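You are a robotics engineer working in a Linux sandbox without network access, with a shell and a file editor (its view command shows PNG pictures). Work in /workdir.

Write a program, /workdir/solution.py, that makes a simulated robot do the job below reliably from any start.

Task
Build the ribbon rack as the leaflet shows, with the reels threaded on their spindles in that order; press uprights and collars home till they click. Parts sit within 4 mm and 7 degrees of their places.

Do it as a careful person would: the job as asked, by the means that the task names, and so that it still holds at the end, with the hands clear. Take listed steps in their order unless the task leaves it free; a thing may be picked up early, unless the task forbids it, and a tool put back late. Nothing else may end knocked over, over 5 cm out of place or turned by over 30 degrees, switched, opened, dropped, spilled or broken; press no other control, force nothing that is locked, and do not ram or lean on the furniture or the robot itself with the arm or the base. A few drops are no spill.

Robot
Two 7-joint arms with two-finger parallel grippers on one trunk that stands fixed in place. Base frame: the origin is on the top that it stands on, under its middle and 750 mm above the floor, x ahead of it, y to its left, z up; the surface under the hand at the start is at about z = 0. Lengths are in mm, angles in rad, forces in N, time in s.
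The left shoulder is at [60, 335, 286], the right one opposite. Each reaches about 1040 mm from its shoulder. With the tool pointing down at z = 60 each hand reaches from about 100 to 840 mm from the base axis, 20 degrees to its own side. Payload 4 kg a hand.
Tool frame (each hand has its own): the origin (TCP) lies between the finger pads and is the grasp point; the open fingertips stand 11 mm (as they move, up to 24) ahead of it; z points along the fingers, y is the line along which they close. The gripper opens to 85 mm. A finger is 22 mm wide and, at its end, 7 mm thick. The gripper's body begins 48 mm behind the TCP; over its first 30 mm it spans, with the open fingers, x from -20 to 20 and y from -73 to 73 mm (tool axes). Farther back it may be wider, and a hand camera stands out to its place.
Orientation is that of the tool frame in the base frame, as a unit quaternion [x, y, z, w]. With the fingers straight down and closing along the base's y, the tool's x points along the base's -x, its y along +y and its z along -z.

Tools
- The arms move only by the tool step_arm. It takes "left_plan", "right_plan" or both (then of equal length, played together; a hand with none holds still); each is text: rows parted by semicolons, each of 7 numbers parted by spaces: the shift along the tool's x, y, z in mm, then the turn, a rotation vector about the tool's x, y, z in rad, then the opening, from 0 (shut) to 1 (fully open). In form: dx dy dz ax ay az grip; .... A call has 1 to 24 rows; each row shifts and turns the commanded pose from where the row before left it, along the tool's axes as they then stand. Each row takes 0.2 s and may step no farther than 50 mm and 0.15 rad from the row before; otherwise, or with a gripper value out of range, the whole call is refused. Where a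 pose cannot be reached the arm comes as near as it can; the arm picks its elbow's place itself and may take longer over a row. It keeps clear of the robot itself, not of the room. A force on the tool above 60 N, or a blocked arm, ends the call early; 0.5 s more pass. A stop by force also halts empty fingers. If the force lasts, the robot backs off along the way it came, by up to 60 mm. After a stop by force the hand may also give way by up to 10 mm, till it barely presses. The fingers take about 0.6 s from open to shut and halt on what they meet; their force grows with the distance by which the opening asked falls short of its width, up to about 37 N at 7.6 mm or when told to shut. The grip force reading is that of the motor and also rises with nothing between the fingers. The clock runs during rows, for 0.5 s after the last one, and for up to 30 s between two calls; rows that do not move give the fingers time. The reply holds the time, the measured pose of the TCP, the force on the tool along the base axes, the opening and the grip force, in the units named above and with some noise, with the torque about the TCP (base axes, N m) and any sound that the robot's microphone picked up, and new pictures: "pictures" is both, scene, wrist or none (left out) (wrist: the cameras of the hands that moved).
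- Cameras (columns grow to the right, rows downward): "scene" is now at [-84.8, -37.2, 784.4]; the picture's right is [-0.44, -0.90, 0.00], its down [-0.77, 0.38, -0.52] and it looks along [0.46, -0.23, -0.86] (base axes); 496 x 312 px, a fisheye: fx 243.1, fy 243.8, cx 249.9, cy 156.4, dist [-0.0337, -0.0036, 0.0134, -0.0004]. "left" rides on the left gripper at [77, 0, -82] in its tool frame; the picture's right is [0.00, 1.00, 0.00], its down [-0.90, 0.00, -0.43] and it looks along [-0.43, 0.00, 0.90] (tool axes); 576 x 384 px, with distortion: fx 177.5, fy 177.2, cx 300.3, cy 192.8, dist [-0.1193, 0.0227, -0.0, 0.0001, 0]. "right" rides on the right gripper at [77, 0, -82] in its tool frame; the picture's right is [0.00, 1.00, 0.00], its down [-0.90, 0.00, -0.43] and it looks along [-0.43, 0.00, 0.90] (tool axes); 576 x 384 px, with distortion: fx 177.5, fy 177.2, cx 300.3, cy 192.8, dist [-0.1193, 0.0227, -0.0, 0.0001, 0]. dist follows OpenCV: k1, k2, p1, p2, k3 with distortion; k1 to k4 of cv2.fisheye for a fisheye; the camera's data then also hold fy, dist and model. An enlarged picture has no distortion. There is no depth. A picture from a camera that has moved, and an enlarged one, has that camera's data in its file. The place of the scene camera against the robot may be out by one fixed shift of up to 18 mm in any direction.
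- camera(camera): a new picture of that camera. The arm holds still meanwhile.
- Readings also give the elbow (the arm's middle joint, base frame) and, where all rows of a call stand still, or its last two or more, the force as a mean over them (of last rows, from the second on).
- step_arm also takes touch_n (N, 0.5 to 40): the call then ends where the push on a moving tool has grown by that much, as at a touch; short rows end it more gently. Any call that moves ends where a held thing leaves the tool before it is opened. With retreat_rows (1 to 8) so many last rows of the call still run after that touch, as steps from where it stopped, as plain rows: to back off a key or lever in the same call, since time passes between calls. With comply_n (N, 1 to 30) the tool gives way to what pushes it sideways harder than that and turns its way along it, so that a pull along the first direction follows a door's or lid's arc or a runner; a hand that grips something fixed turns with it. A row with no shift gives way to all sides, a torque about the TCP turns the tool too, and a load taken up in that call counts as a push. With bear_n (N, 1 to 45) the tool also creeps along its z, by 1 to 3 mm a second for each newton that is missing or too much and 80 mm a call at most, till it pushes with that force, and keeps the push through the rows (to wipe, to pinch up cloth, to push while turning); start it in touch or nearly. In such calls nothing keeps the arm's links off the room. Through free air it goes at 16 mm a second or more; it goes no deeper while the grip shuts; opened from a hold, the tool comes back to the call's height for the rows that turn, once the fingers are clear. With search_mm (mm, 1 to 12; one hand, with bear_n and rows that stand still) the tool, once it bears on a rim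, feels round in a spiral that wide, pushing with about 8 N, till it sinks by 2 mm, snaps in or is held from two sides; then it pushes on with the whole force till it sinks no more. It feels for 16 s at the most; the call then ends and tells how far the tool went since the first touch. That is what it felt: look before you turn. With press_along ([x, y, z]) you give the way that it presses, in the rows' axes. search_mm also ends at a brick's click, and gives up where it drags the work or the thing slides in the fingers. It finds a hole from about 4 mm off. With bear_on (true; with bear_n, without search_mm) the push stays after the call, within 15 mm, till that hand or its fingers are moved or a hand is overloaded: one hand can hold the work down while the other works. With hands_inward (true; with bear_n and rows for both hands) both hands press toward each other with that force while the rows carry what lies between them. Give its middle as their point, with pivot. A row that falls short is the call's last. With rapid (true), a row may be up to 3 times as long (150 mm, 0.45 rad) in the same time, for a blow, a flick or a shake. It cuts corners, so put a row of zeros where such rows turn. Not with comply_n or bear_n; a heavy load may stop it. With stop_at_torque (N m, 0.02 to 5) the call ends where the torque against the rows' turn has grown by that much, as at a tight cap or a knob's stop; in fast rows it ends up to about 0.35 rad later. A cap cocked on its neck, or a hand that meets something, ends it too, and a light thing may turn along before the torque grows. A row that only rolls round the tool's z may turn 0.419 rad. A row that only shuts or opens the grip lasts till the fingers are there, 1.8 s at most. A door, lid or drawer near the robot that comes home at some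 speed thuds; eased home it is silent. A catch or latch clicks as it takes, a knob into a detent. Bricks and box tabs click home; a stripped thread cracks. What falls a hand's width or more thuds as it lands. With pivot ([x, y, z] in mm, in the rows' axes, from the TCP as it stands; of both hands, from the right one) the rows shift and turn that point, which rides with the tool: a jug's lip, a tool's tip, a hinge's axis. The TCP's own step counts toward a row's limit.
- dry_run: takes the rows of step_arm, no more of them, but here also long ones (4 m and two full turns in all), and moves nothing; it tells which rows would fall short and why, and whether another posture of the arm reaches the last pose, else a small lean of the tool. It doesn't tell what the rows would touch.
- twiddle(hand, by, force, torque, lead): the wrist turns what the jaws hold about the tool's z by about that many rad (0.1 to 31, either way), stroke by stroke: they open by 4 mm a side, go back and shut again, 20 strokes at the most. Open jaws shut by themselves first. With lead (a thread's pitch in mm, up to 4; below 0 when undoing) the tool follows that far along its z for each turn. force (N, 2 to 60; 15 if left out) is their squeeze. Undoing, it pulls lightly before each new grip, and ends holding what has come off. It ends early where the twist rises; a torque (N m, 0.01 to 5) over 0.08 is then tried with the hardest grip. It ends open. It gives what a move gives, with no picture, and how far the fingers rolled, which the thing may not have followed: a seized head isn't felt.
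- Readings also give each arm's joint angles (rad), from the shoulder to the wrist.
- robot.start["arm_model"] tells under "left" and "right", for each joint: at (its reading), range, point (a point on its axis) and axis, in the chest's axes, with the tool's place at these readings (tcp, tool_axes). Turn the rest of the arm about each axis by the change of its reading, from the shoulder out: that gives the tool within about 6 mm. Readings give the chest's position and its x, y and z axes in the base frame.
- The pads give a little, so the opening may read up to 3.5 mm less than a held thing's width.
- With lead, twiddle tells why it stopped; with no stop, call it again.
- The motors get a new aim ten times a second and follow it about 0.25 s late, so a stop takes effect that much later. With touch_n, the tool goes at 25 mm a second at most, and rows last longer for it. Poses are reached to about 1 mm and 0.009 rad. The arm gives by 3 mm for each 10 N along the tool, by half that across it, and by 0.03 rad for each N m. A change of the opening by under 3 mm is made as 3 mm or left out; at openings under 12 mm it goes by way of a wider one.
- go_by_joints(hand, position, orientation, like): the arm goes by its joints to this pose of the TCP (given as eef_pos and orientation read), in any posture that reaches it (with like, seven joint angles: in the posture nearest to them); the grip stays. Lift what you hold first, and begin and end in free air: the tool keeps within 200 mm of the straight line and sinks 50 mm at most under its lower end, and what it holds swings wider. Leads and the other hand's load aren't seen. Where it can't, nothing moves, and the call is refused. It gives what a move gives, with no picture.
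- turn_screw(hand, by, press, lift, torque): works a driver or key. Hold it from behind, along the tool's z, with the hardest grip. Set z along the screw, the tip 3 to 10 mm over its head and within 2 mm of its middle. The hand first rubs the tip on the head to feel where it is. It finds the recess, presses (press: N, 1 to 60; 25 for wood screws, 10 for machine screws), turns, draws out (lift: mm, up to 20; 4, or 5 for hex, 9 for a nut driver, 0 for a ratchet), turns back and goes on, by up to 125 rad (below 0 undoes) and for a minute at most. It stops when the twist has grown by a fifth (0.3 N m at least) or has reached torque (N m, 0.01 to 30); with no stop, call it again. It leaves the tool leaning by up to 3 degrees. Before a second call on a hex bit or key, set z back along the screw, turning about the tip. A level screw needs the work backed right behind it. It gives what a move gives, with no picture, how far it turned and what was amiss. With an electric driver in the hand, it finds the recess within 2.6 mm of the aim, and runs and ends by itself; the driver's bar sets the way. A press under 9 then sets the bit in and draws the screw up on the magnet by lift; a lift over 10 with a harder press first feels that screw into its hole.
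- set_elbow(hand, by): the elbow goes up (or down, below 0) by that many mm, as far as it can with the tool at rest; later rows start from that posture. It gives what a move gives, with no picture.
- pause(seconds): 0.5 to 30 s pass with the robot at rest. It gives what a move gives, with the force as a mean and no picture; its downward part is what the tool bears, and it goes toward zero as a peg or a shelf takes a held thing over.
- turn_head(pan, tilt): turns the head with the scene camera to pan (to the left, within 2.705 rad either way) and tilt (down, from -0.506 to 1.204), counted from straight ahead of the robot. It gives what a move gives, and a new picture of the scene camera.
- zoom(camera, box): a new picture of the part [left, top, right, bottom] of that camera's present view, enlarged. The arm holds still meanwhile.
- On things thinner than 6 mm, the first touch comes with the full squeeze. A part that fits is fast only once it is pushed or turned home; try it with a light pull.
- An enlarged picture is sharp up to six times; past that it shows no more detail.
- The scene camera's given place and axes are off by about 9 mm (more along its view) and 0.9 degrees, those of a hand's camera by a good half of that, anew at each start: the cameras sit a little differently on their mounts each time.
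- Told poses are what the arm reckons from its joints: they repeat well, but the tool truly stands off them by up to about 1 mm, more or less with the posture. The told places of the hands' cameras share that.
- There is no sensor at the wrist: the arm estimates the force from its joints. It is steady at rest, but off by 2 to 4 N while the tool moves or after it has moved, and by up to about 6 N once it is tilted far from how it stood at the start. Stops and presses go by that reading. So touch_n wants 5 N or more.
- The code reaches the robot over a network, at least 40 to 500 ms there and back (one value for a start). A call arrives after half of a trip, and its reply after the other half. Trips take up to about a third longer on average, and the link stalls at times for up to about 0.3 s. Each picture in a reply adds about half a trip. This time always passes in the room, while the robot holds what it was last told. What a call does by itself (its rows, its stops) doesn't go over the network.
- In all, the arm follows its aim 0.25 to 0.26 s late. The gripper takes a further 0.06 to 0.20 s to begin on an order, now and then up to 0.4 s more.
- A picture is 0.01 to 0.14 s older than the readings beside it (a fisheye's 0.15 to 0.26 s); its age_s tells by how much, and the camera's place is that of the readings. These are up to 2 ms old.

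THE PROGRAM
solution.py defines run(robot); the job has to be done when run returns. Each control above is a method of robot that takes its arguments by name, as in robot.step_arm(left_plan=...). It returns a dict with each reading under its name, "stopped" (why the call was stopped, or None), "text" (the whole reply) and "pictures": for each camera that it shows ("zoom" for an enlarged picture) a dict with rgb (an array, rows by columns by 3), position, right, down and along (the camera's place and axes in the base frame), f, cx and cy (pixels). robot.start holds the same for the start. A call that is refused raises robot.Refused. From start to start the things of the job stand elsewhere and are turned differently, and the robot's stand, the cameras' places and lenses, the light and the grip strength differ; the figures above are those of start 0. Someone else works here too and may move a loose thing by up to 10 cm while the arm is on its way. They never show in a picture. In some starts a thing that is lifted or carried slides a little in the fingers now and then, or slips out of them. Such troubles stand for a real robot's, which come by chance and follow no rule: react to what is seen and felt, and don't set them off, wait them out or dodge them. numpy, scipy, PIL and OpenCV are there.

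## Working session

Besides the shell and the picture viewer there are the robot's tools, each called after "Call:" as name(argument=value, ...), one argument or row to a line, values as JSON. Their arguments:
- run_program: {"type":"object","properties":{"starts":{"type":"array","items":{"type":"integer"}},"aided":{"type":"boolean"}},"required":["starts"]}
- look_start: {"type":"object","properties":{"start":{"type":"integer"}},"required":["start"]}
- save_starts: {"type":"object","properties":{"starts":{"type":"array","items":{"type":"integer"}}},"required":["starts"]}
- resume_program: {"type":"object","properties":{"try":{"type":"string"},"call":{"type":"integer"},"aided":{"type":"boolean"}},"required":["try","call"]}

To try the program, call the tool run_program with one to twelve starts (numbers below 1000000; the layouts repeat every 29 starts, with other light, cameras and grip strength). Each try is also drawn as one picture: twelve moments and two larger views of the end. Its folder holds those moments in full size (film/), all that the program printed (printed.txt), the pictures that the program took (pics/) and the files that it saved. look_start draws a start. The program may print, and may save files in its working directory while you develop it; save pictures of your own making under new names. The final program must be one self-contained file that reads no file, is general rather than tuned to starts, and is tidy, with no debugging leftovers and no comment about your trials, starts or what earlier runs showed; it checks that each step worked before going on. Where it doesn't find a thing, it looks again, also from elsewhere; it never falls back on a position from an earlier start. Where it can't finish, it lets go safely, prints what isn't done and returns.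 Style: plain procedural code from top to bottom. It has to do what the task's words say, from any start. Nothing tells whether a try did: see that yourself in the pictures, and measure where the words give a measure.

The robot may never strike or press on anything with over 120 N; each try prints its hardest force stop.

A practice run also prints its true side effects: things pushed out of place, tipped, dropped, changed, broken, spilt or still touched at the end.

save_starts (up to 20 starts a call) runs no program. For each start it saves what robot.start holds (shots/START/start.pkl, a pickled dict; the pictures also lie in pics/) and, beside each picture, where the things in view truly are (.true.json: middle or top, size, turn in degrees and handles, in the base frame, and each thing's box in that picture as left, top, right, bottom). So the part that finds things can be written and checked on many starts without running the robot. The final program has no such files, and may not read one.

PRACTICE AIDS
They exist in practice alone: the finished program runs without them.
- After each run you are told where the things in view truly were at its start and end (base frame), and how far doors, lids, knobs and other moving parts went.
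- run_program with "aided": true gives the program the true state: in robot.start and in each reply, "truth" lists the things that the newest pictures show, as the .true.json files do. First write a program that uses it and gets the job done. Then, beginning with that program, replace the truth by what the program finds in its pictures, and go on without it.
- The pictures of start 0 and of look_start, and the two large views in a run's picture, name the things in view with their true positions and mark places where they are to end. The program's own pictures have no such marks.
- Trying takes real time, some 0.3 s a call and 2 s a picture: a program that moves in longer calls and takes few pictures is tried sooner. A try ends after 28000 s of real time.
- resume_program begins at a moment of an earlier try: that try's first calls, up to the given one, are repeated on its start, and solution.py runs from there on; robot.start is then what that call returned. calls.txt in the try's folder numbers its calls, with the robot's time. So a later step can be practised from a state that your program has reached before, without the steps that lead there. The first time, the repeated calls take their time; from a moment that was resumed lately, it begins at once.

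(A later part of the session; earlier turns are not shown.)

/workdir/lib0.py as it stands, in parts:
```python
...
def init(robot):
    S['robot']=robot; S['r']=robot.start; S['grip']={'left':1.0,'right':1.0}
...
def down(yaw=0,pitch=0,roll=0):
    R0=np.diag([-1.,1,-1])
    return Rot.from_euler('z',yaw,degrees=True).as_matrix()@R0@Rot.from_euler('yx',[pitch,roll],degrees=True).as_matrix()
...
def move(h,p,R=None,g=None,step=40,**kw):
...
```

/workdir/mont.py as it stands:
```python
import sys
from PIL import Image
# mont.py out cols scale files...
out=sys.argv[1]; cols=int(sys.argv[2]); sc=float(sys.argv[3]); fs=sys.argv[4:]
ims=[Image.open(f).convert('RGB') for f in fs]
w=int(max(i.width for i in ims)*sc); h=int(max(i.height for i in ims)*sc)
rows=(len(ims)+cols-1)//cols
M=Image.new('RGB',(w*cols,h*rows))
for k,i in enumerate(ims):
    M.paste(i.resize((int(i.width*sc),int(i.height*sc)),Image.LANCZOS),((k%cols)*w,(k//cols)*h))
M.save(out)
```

Call:
run_program(
  starts=[0],
)

```text
start 0: the program ran to its end; ended at 11 s after 8 calls; force stops 0; side effects: none; picture: runs/004_start0/film.png
truly, at the start (base frame, mm): ribbon rack base middle [455.0, -42.0, 12.0], turned 103.0 degrees; reel spindle middle [561.0, -292.0, 19.0], turned 32.0 degrees; narrow ribbon reel middle [454.0, 210.0, 18.0], turned 90.0 degrees; narrow ribbon reel middle [626.0, 296.0, 18.0], turned 90.0 degrees; narrow ribbon reel middle [540.0, 124.0, 18.0], turned 90.0 degrees; narrow ribbon reel middle [454.0, 296.0, 18.0], turned 90.0 degrees; narrow ribbon reel middle [658.0, 217.0, 18.0], turned 83.0 degrees; reel spindle middle [480.0, -215.0, 84.0], turned 90.0 degrees; wide ribbon reel middle [422.0, 124.0, 21.0], turned 167.0 degrees; wide ribbon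 reel middle [540.0, 296.0, 21.0], turned 90.0 degrees; wide ribbon reel middle [664.0, 16.0, 13.0], turned 145.0 degrees; wide ribbon reel middle [540.0, 210.0, 21.0], turned 90.0 degrees; guide bar middle [650.0, -310.0, 24.0], turned 90.0 degrees; rack upright middle [483.0, -405.0, 69.0], turned 90.0 degrees; rack upright middle [483.0, -345.0, 69.0], turned 90.0 degrees; spindle collar middle [608.0, -401.0, 13.0], turned -90.0 degrees
truly, at the end (base frame, mm): ribbon rack base middle [455.0, -42.0, 12.0], turned 103.0 degrees; reel spindle middle [561.0, -292.0, 19.0], turned 32.0 degrees; narrow ribbon reel middle [454.0, 210.0, 18.0], turned 90.0 degrees; narrow ribbon reel middle [626.0, 296.0, 18.0], turned 90.0 degrees; narrow ribbon reel middle [540.0, 124.0, 18.0], turned 90.0 degrees; narrow ribbon reel middle [454.0, 296.0, 18.0], turned 90.0 degrees; narrow ribbon reel middle [658.0, 217.0, 18.0], turned 83.0 degrees; reel spindle middle [480.0, -215.0, 84.0], turned 90.0 degrees; wide ribbon reel middle [422.0, 124.0, 21.0], turned 167.0 degrees; wide ribbon reel middle [540.0, 296.0, 21.0], turned 90.0 degrees; wide ribbon reel middle [664.0, 16.0, 13.0], turned 145.0 degrees; wide ribbon reel middle [540.0, 210.0, 21.0], turned 90.0 degrees; guide bar middle [650.0, -310.0, 24.0], turned 90.0 degrees; rack upright middle [483.0, -405.0, 69.0], turned 90.0 degrees; rack upright middle [483.0, -345.0, 69.0], turned 90.0 degrees; spindle collar middle [608.0, -401.0, 13.0], turned -90.0 degrees
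left at [450.2 398.9 329.3] err [ 0.2 -1.1 -0.7] [0.002 0.002 0.   ] F [1.1, 2.4, -0.6] j [-0.84, 0.328, -0.915, 1.525, 0.262, 1.417, 3.053] t 2.9
right at [ 559.9 -199.6  330.1] err [-0.1  0.4  0.1] [0.    0.002 0.   ] F [-0.2, -1.8, 0.4] j [-0.227, 0.705, -1.08, 1.089, 0.609, 1.656, 2.468] t 4.2
right at [ 559.1 -200.   329.4] err [-0.9  0.  -0.6] [ 0.003 -0.006 -0.644] F [0.5, -2.4, 0.2] j [-0.253, 1.084, -1.897, 1.107, 1.243, 2.047, 3.054] t 6.8
right at [ 558.1 -199.4  329.5] err [  -1.9 -139.4   -0.5] [ 0.007 -0.005 -2.032] F [-0.2, -2.2, 0.9] j [-0.253, 1.082, -1.895, 1.108, 1.241, 2.047, 3.06] t 7.8
right at [ 556.8 -197.5  328.6] err [  36.8 -137.5   48.6] [-0.556 -0.292 -2.142] F [-0.2, -1.0, 1.9] j [-0.26, 1.086, -1.902, 1.124, 1.237, 2.039, 3.058] t 8.8
t: 8.8
left_eef_pos: [450.1, 398.9, 329.4]
left_orientation: [0.0, 1.0, 0.0, -0.001]
left_wrist_force: [1.2, 2.2, -0.8]
left_ft_torque: [-0.02, 0.18, 0.24]
left_gripper_width: 85.3
left_grasp_force: 0.2
left_joint angles: [-0.84, 0.328, -0.915, 1.525, 0.262, 1.417, 3.053]
left_elbow: [140.9, 433.1, 686.0]
right_eef_pos: [556.8, -197.5, 328.6]
right_orientation: [-0.455, 0.891, 0.0, 0.007]
right_wrist_force: [-0.2, -1.0, 1.9]
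right_ft_torque: [0.13, -0.14, 0.02]
right_gripper_width: 85.3
right_grasp_force: 0.1
right_joint angles: [-0.26, 1.086, -1.902, 1.124, 1.237, 2.039, 3.058]
right_elbow: [412.9, -438.0, 487.9]
right hand out of reach, approached as far as the arm can: row 1 (row 1: joint 6, 7 at its end (1 is at the shoulder); short by 7.0 mm and 0.122 rad)
right joints allow a turn about the tool's z of: [6.283, 0.0]
chest position: [0.1, 0.1, 285.7]
chest axes: [[1.0, 0.0, 0.0], [0.0, 1.0, 0.0], [0.0, 0.0, 1.0]]
head pan, tilt: [-0.459, 1.026]
```

```bash
cd /workdir; cat > ex.py <<'E'
def run(robot):
    init(robot)
    move('left',[450,400,330],down(30))
    move('right',[560,-200,330],down(-80))
    move('right',[560,-60,330],down(-170))
    r=move('right',[520,-60,280],down(180,-30),pictures='both')
    print(r['text'])
    robot.zoom(camera='right',box=[140,60,460,280])
    robot.zoom(camera='right',box=[180,90,300,200])
    robot.zoom(camera='right',box=[300,90,420,200])
E
cat lib0.py ex.py > solution.py
```

```text
(no output)
```

Call:
run_program(
  starts=[0],
)

```text
start 0: the program ran to its end; ended at 12 s after 7 calls; force stops 0; side effects: none; picture: runs/005_start0/film.png
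truly, at the start (base frame, mm): ribbon rack base middle [455.0, -42.0, 12.0], turned 103.0 degrees; reel spindle middle [561.0, -292.0, 19.0], turned 32.0 degrees; narrow ribbon reel middle [454.0, 210.0, 18.0], turned 90.0 degrees; narrow ribbon reel middle [626.0, 296.0, 18.0], turned 90.0 degrees; narrow ribbon reel middle [540.0, 124.0, 18.0], turned 90.0 degrees; narrow ribbon reel middle [454.0, 296.0, 18.0], turned 90.0 degrees; narrow ribbon reel middle [658.0, 217.0, 18.0], turned 83.0 degrees; reel spindle middle [480.0, -215.0, 84.0], turned 90.0 degrees; wide ribbon reel middle [422.0, 124.0, 21.0], turned 167.0 degrees; wide ribbon reel middle [540.0, 296.0, 21.0], turned 90.0 degrees; wide ribbon reel middle [664.0, 16.0, 13.0], turned 145.0 degrees; wide ribbon reel middle [540.0, 210.0, 21.0], turned 90.0 degrees; guide bar middle [650.0, -310.0, 24.0], turned 90.0 degrees; rack upright middle [483.0, -405.0, 69.0], turned 90.0 degrees; rack upright middle [483.0, -345.0, 69.0], turned 90.0 degrees; spindle collar middle [608.0, -401.0, 13.0], turned -90.0 degrees
truly, at the end (base frame, mm): ribbon rack base middle [455.0, -42.0, 12.0], turned 103.0 degrees; reel spindle middle [561.0, -292.0, 19.0], turned 32.0 degrees; narrow ribbon reel middle [454.0, 210.0, 18.0], turned 90.0 degrees; narrow ribbon reel middle [626.0, 296.0, 18.0], turned 90.0 degrees; narrow ribbon reel middle [540.0, 124.0, 18.0], turned 90.0 degrees; narrow ribbon reel middle [454.0, 296.0, 18.0], turned 90.0 degrees; narrow ribbon reel middle [658.0, 217.0, 18.0], turned 83.0 degrees; reel spindle middle [480.0, -215.0, 84.0], turned 90.0 degrees; wide ribbon reel middle [422.0, 124.0, 21.0], turned 167.0 degrees; wide ribbon reel middle [540.0, 296.0, 21.0], turned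 90.0 degrees; wide ribbon reel middle [664.0, 16.0, 13.0], turned 145.0 degrees; wide ribbon reel middle [540.0, 210.0, 21.0], turned 90.0 degrees; guide bar middle [650.0, -310.0, 24.0], turned 90.0 degrees; rack upright middle [483.0, -405.0, 69.0], turned 90.0 degrees; rack upright middle [483.0, -345.0, 69.0], turned 90.0 degrees; spindle collar middle [608.0, -401.0, 13.0], turned -90.0 degrees
left at [450.3 398.9 329.8] err [ 0.3 -1.1 -0.2] [-0.001  0.004  0.003] F [0.9, 1.8, -0.4] j [-0.515, 0.243, -0.436, 1.531, 0.103, 1.396, 2.686] t 2.8
right at [ 559.9 -199.7  330.2] err [-0.1  0.3  0.2] [-0.     0.006 -0.   ] F [-0.9, -1.9, -0.3] j [-0.108, 0.602, -0.733, 1.091, 0.387, 1.583, 1.216] t 5.6
right at [559.9 -59.4 330.1] err [-0.1  0.6  0.1] [-0.001 -0.008 -0.004] F [-0.5, 0.1, 0.5] j [0.346, 0.672, -0.368, 0.86, 0.234, 1.635, -0.452] t 8.9
right at [524.5 -62.8 287.9] err [ 4.5 -2.8  7.9] [ 0.025 -0.092  0.016] F [0.5, -2.4, 0.5] j [0.281, 0.976, -0.585, 0.532, 0.208, 2.051, -0.63] t 10.7
t: 10.7
left_eef_pos: [450.3, 398.9, 329.7]
left_orientation: [-0.26, 0.965, 0.0, -0.002]
left_wrist_force: [1.0, 1.9, -0.3]
left_ft_torque: [-0.13, 0.08, 0.21]
left_gripper_width: 85.3
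left_grasp_force: 0.0
left_joint angles: [-0.515, 0.243, -0.436, 1.531, 0.103, 1.395, 2.686]
left_elbow: [142.9, 384.1, 694.9]
right_eef_pos: [524.5, -62.8, 287.9]
right_orientation: [0.977, 0.011, -0.214, -0.01]
right_wrist_force: [0.5, -2.4, 0.5]
right_ft_torque: [0.39, -0.07, -0.14]
right_gripper_width: 85.3
right_grasp_force: 0.1
right_joint angles: [0.281, 0.976, -0.585, 0.532, 0.208, 2.051, -0.63]
right_elbow: [395.1, -239.9, 524.0]
right hand out of reach, approached as far as the arm can: row 4 (row 4: joint 6 at its end (1 is at the shoulder); short by 9.0 mm and 0.105 rad)
right joints allow a turn about the tool's z of: [2.618, -3.665]
chest position: [0.1, 0.1, 285.7]
chest axes: [[1.0, 0.0, 0.0], [0.0, 1.0, 0.0], [0.0, 0.0, 1.0]]
head pan, tilt: [-0.459, 1.026]
```

```bash
cd /workdir; ls runs/005_start0/pics; python3 mont.py /tmp/m.png 2 1.6 runs/005_start0/pics/00[1-9]_{right,zoom}.png
```

```text
000_left.json
000_left.png
000_right.json
000_right.png
000_scene.json
000_scene.png
005_right.json
005_right.png
005_scene.json
005_scene.png
006_zoom.json
006_zoom.png
007_zoom.json
007_zoom.png
008_zoom.json
008_zoom.png
```

View /tmp/m.png

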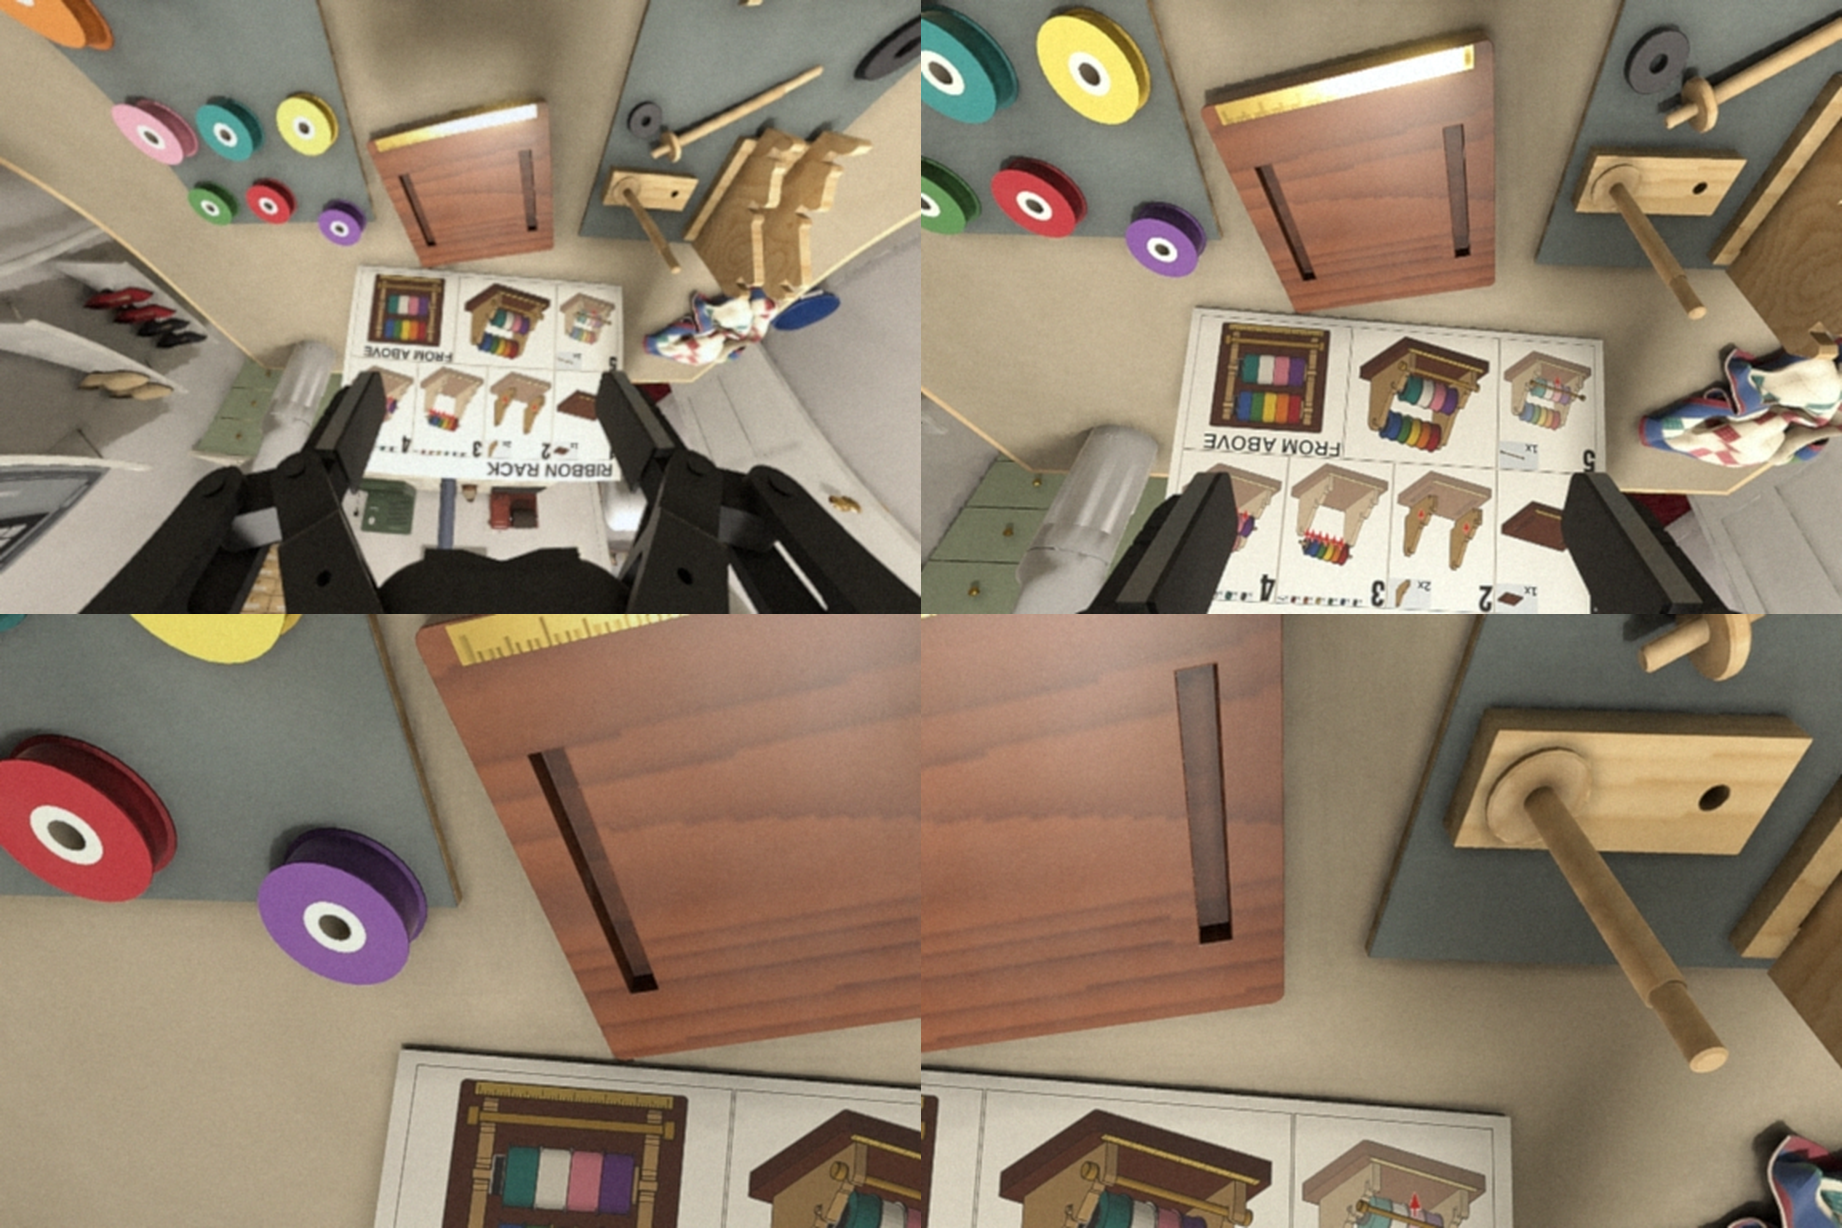

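```bash
cd /workdir; cat > ex.py <<'E'
def run(robot):
    init(robot)
    move('left',[450,400,330],down(30))
    move('right',[560,-200,330],down(-80))
    move('right',[560,-60,330],down(-170))
    r=move('right',[470,-60,330],down(180,-15))
    r=move('right',[400,-60,330],down(180,-25),pictures='wrist')
    robot.zoom(camera='right',box=[180,120,420,280])
    for b in ([190,120,310,200],[290,120,410,200],[190,180,310,260],[290,180,410,260]):
        robot.zoom(camera='right',box=b)
E
cat lib0.py ex.py > solution.py
```

```text
(no output)
```

Call:
run_program(
  starts=[0],
)

```text
start 0: the program ran to its end; ended at 14 s after 10 calls; force stops 0; side effects: none; picture: runs/006_start0/film.png
truly, at the start (base frame, mm): ribbon rack base middle [455.0, -42.0, 12.0], turned 103.0 degrees; reel spindle middle [561.0, -292.0, 19.0], turned 32.0 degrees; narrow ribbon reel middle [454.0, 210.0, 18.0], turned 90.0 degrees; narrow ribbon reel middle [626.0, 296.0, 18.0], turned 90.0 degrees; narrow ribbon reel middle [540.0, 124.0, 18.0], turned 90.0 degrees; narrow ribbon reel middle [454.0, 296.0, 18.0], turned 90.0 degrees; narrow ribbon reel middle [658.0, 217.0, 18.0], turned 83.0 degrees; reel spindle middle [480.0, -215.0, 84.0], turned 90.0 degrees; wide ribbon reel middle [422.0, 124.0, 21.0], turned 167.0 degrees; wide ribbon reel middle [540.0, 296.0, 21.0], turned 90.0 degrees; wide ribbon reel middle [664.0, 16.0, 13.0], turned 145.0 degrees; wide ribbon reel middle [540.0, 210.0, 21.0], turned 90.0 degrees; guide bar middle [650.0, -310.0, 24.0], turned 90.0 degrees; rack upright middle [483.0, -405.0, 69.0], turned 90.0 degrees; rack upright middle [483.0, -345.0, 69.0], turned 90.0 degrees; spindle collar middle [608.0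, -401.0, 13.0], turned -90.0 degrees
truly, at the end (base frame, mm): ribbon rack base middle [455.0, -42.0, 12.0], turned 103.0 degrees; reel spindle middle [561.0, -292.0, 19.0], turned 32.0 degrees; narrow ribbon reel middle [454.0, 210.0, 18.0], turned 90.0 degrees; narrow ribbon reel middle [626.0, 296.0, 18.0], turned 90.0 degrees; narrow ribbon reel middle [540.0, 124.0, 18.0], turned 90.0 degrees; narrow ribbon reel middle [454.0, 296.0, 18.0], turned 90.0 degrees; narrow ribbon reel middle [658.0, 217.0, 18.0], turned 83.0 degrees; reel spindle middle [480.0, -215.0, 84.0], turned 90.0 degrees; wide ribbon reel middle [422.0, 124.0, 21.0], turned 167.0 degrees; wide ribbon reel middle [540.0, 296.0, 21.0], turned 90.0 degrees; wide ribbon reel middle [664.0, 16.0, 13.0], turned 145.0 degrees; wide ribbon reel middle [540.0, 210.0, 21.0], turned 90.0 degrees; guide bar middle [650.0, -310.0, 24.0], turned 90.0 degrees; rack upright middle [483.0, -405.0, 69.0], turned 90.0 degrees; rack upright middle [483.0, -345.0, 69.0], turned 90.0 degrees; spindle collar middle [608.0, -401.0, 13.0], turned -90.0 degrees
left at [450.3 398.9 329.8] err [ 0.3 -1.1 -0.2] [-0.001  0.004  0.003] F [0.9, 1.8, -0.4] j [-0.515, 0.243, -0.436, 1.531, 0.103, 1.396, 2.686] t 2.8
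right at [ 559.9 -199.7  330.2] err [-0.1  0.3  0.2] [-0.     0.006 -0.   ] F [-0.9, -1.9, -0.3] j [-0.108, 0.602, -0.733, 1.091, 0.387, 1.583, 1.216] t 5.6
right at [559.9 -59.4 330.1] err [-0.1  0.6  0.1] [-0.001 -0.008 -0.004] F [-0.5, 0.1, 0.5] j [0.346, 0.672, -0.368, 0.86, 0.234, 1.635, -0.452] t 8.9
right at [469.9 -60.8 330.6] err [-0.1 -0.8  0.6] [ 0.002 -0.001  0.002] F [0.0, -2.3, 0.7] j [0.335, 0.649, -0.372, 0.937, 0.063, 1.798, -0.649] t 10.3
right at [400.3 -60.3 329.9] err [ 0.3 -0.3 -0.1] [0.    0.003 0.002] F [0.0, -1.6, 0.0] j [0.319, 0.614, -0.4, 1.068, -0.049, 1.843, -0.696] t 11.7
```

```bash
cd /workdir; ls runs/006_start0/pics | grep png; python3 - <<'E'
from PIL import Image
import glob
fs=sorted(glob.glob('runs/006_start0/pics/0*_zoom.png'))
fs=sorted(glob.glob('runs/006_start0/pics/006_right.png'))+fs
for i,f in enumerate(fs): Image.open(f).rotate(180).save(f'/tmp/r{i}.png')
E
python3 mont.py /tmp/m.png 2 1.6 /tmp/r[0-5].png
```

```text
000_left.png
000_right.png
000_scene.png
006_right.png
008_zoom.png
009_zoom.png
010_zoom.png
011_zoom.png
012_zoom.png
```

View /tmp/m.png

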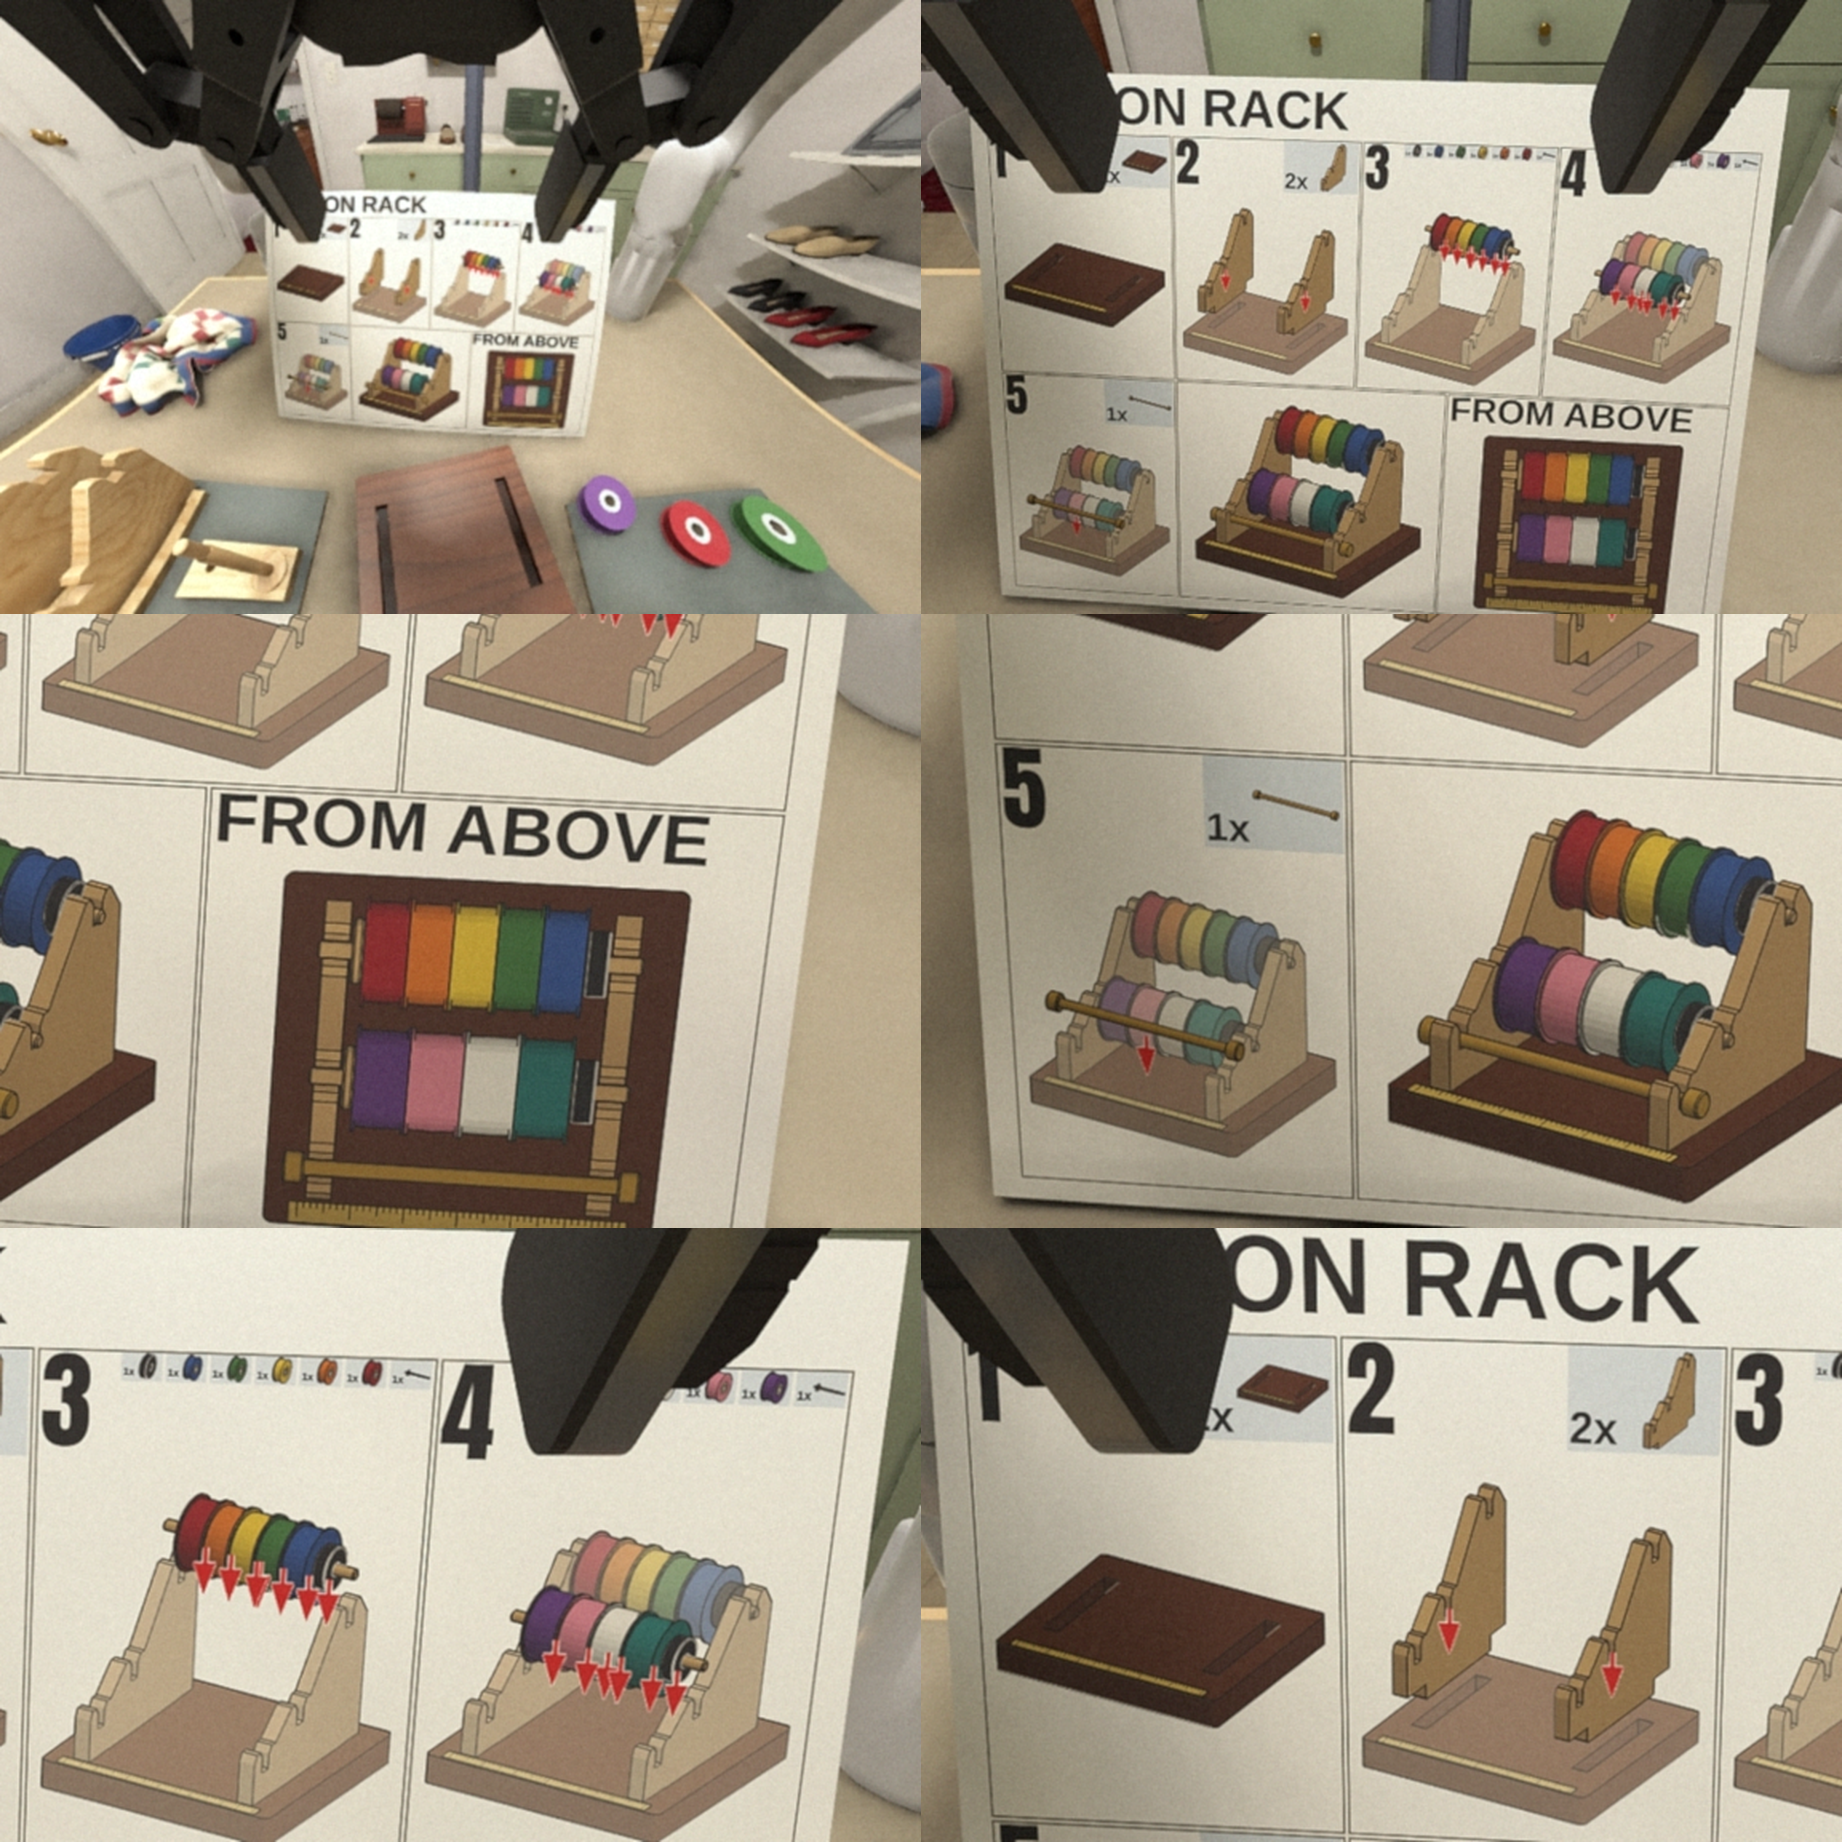

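```bash
cd /workdir; python3 mont.py /tmp/m.png 4 0.85 $(for i in $(seq 0 19); do echo shots/$i/pics/000_left.png; done);  python3 mont.py /tmp/m2.png 4 0.85 $(for i in $(seq 0 19); do echo shots/$i/pics/000_right.png; done)
```

```text
(no output)
```

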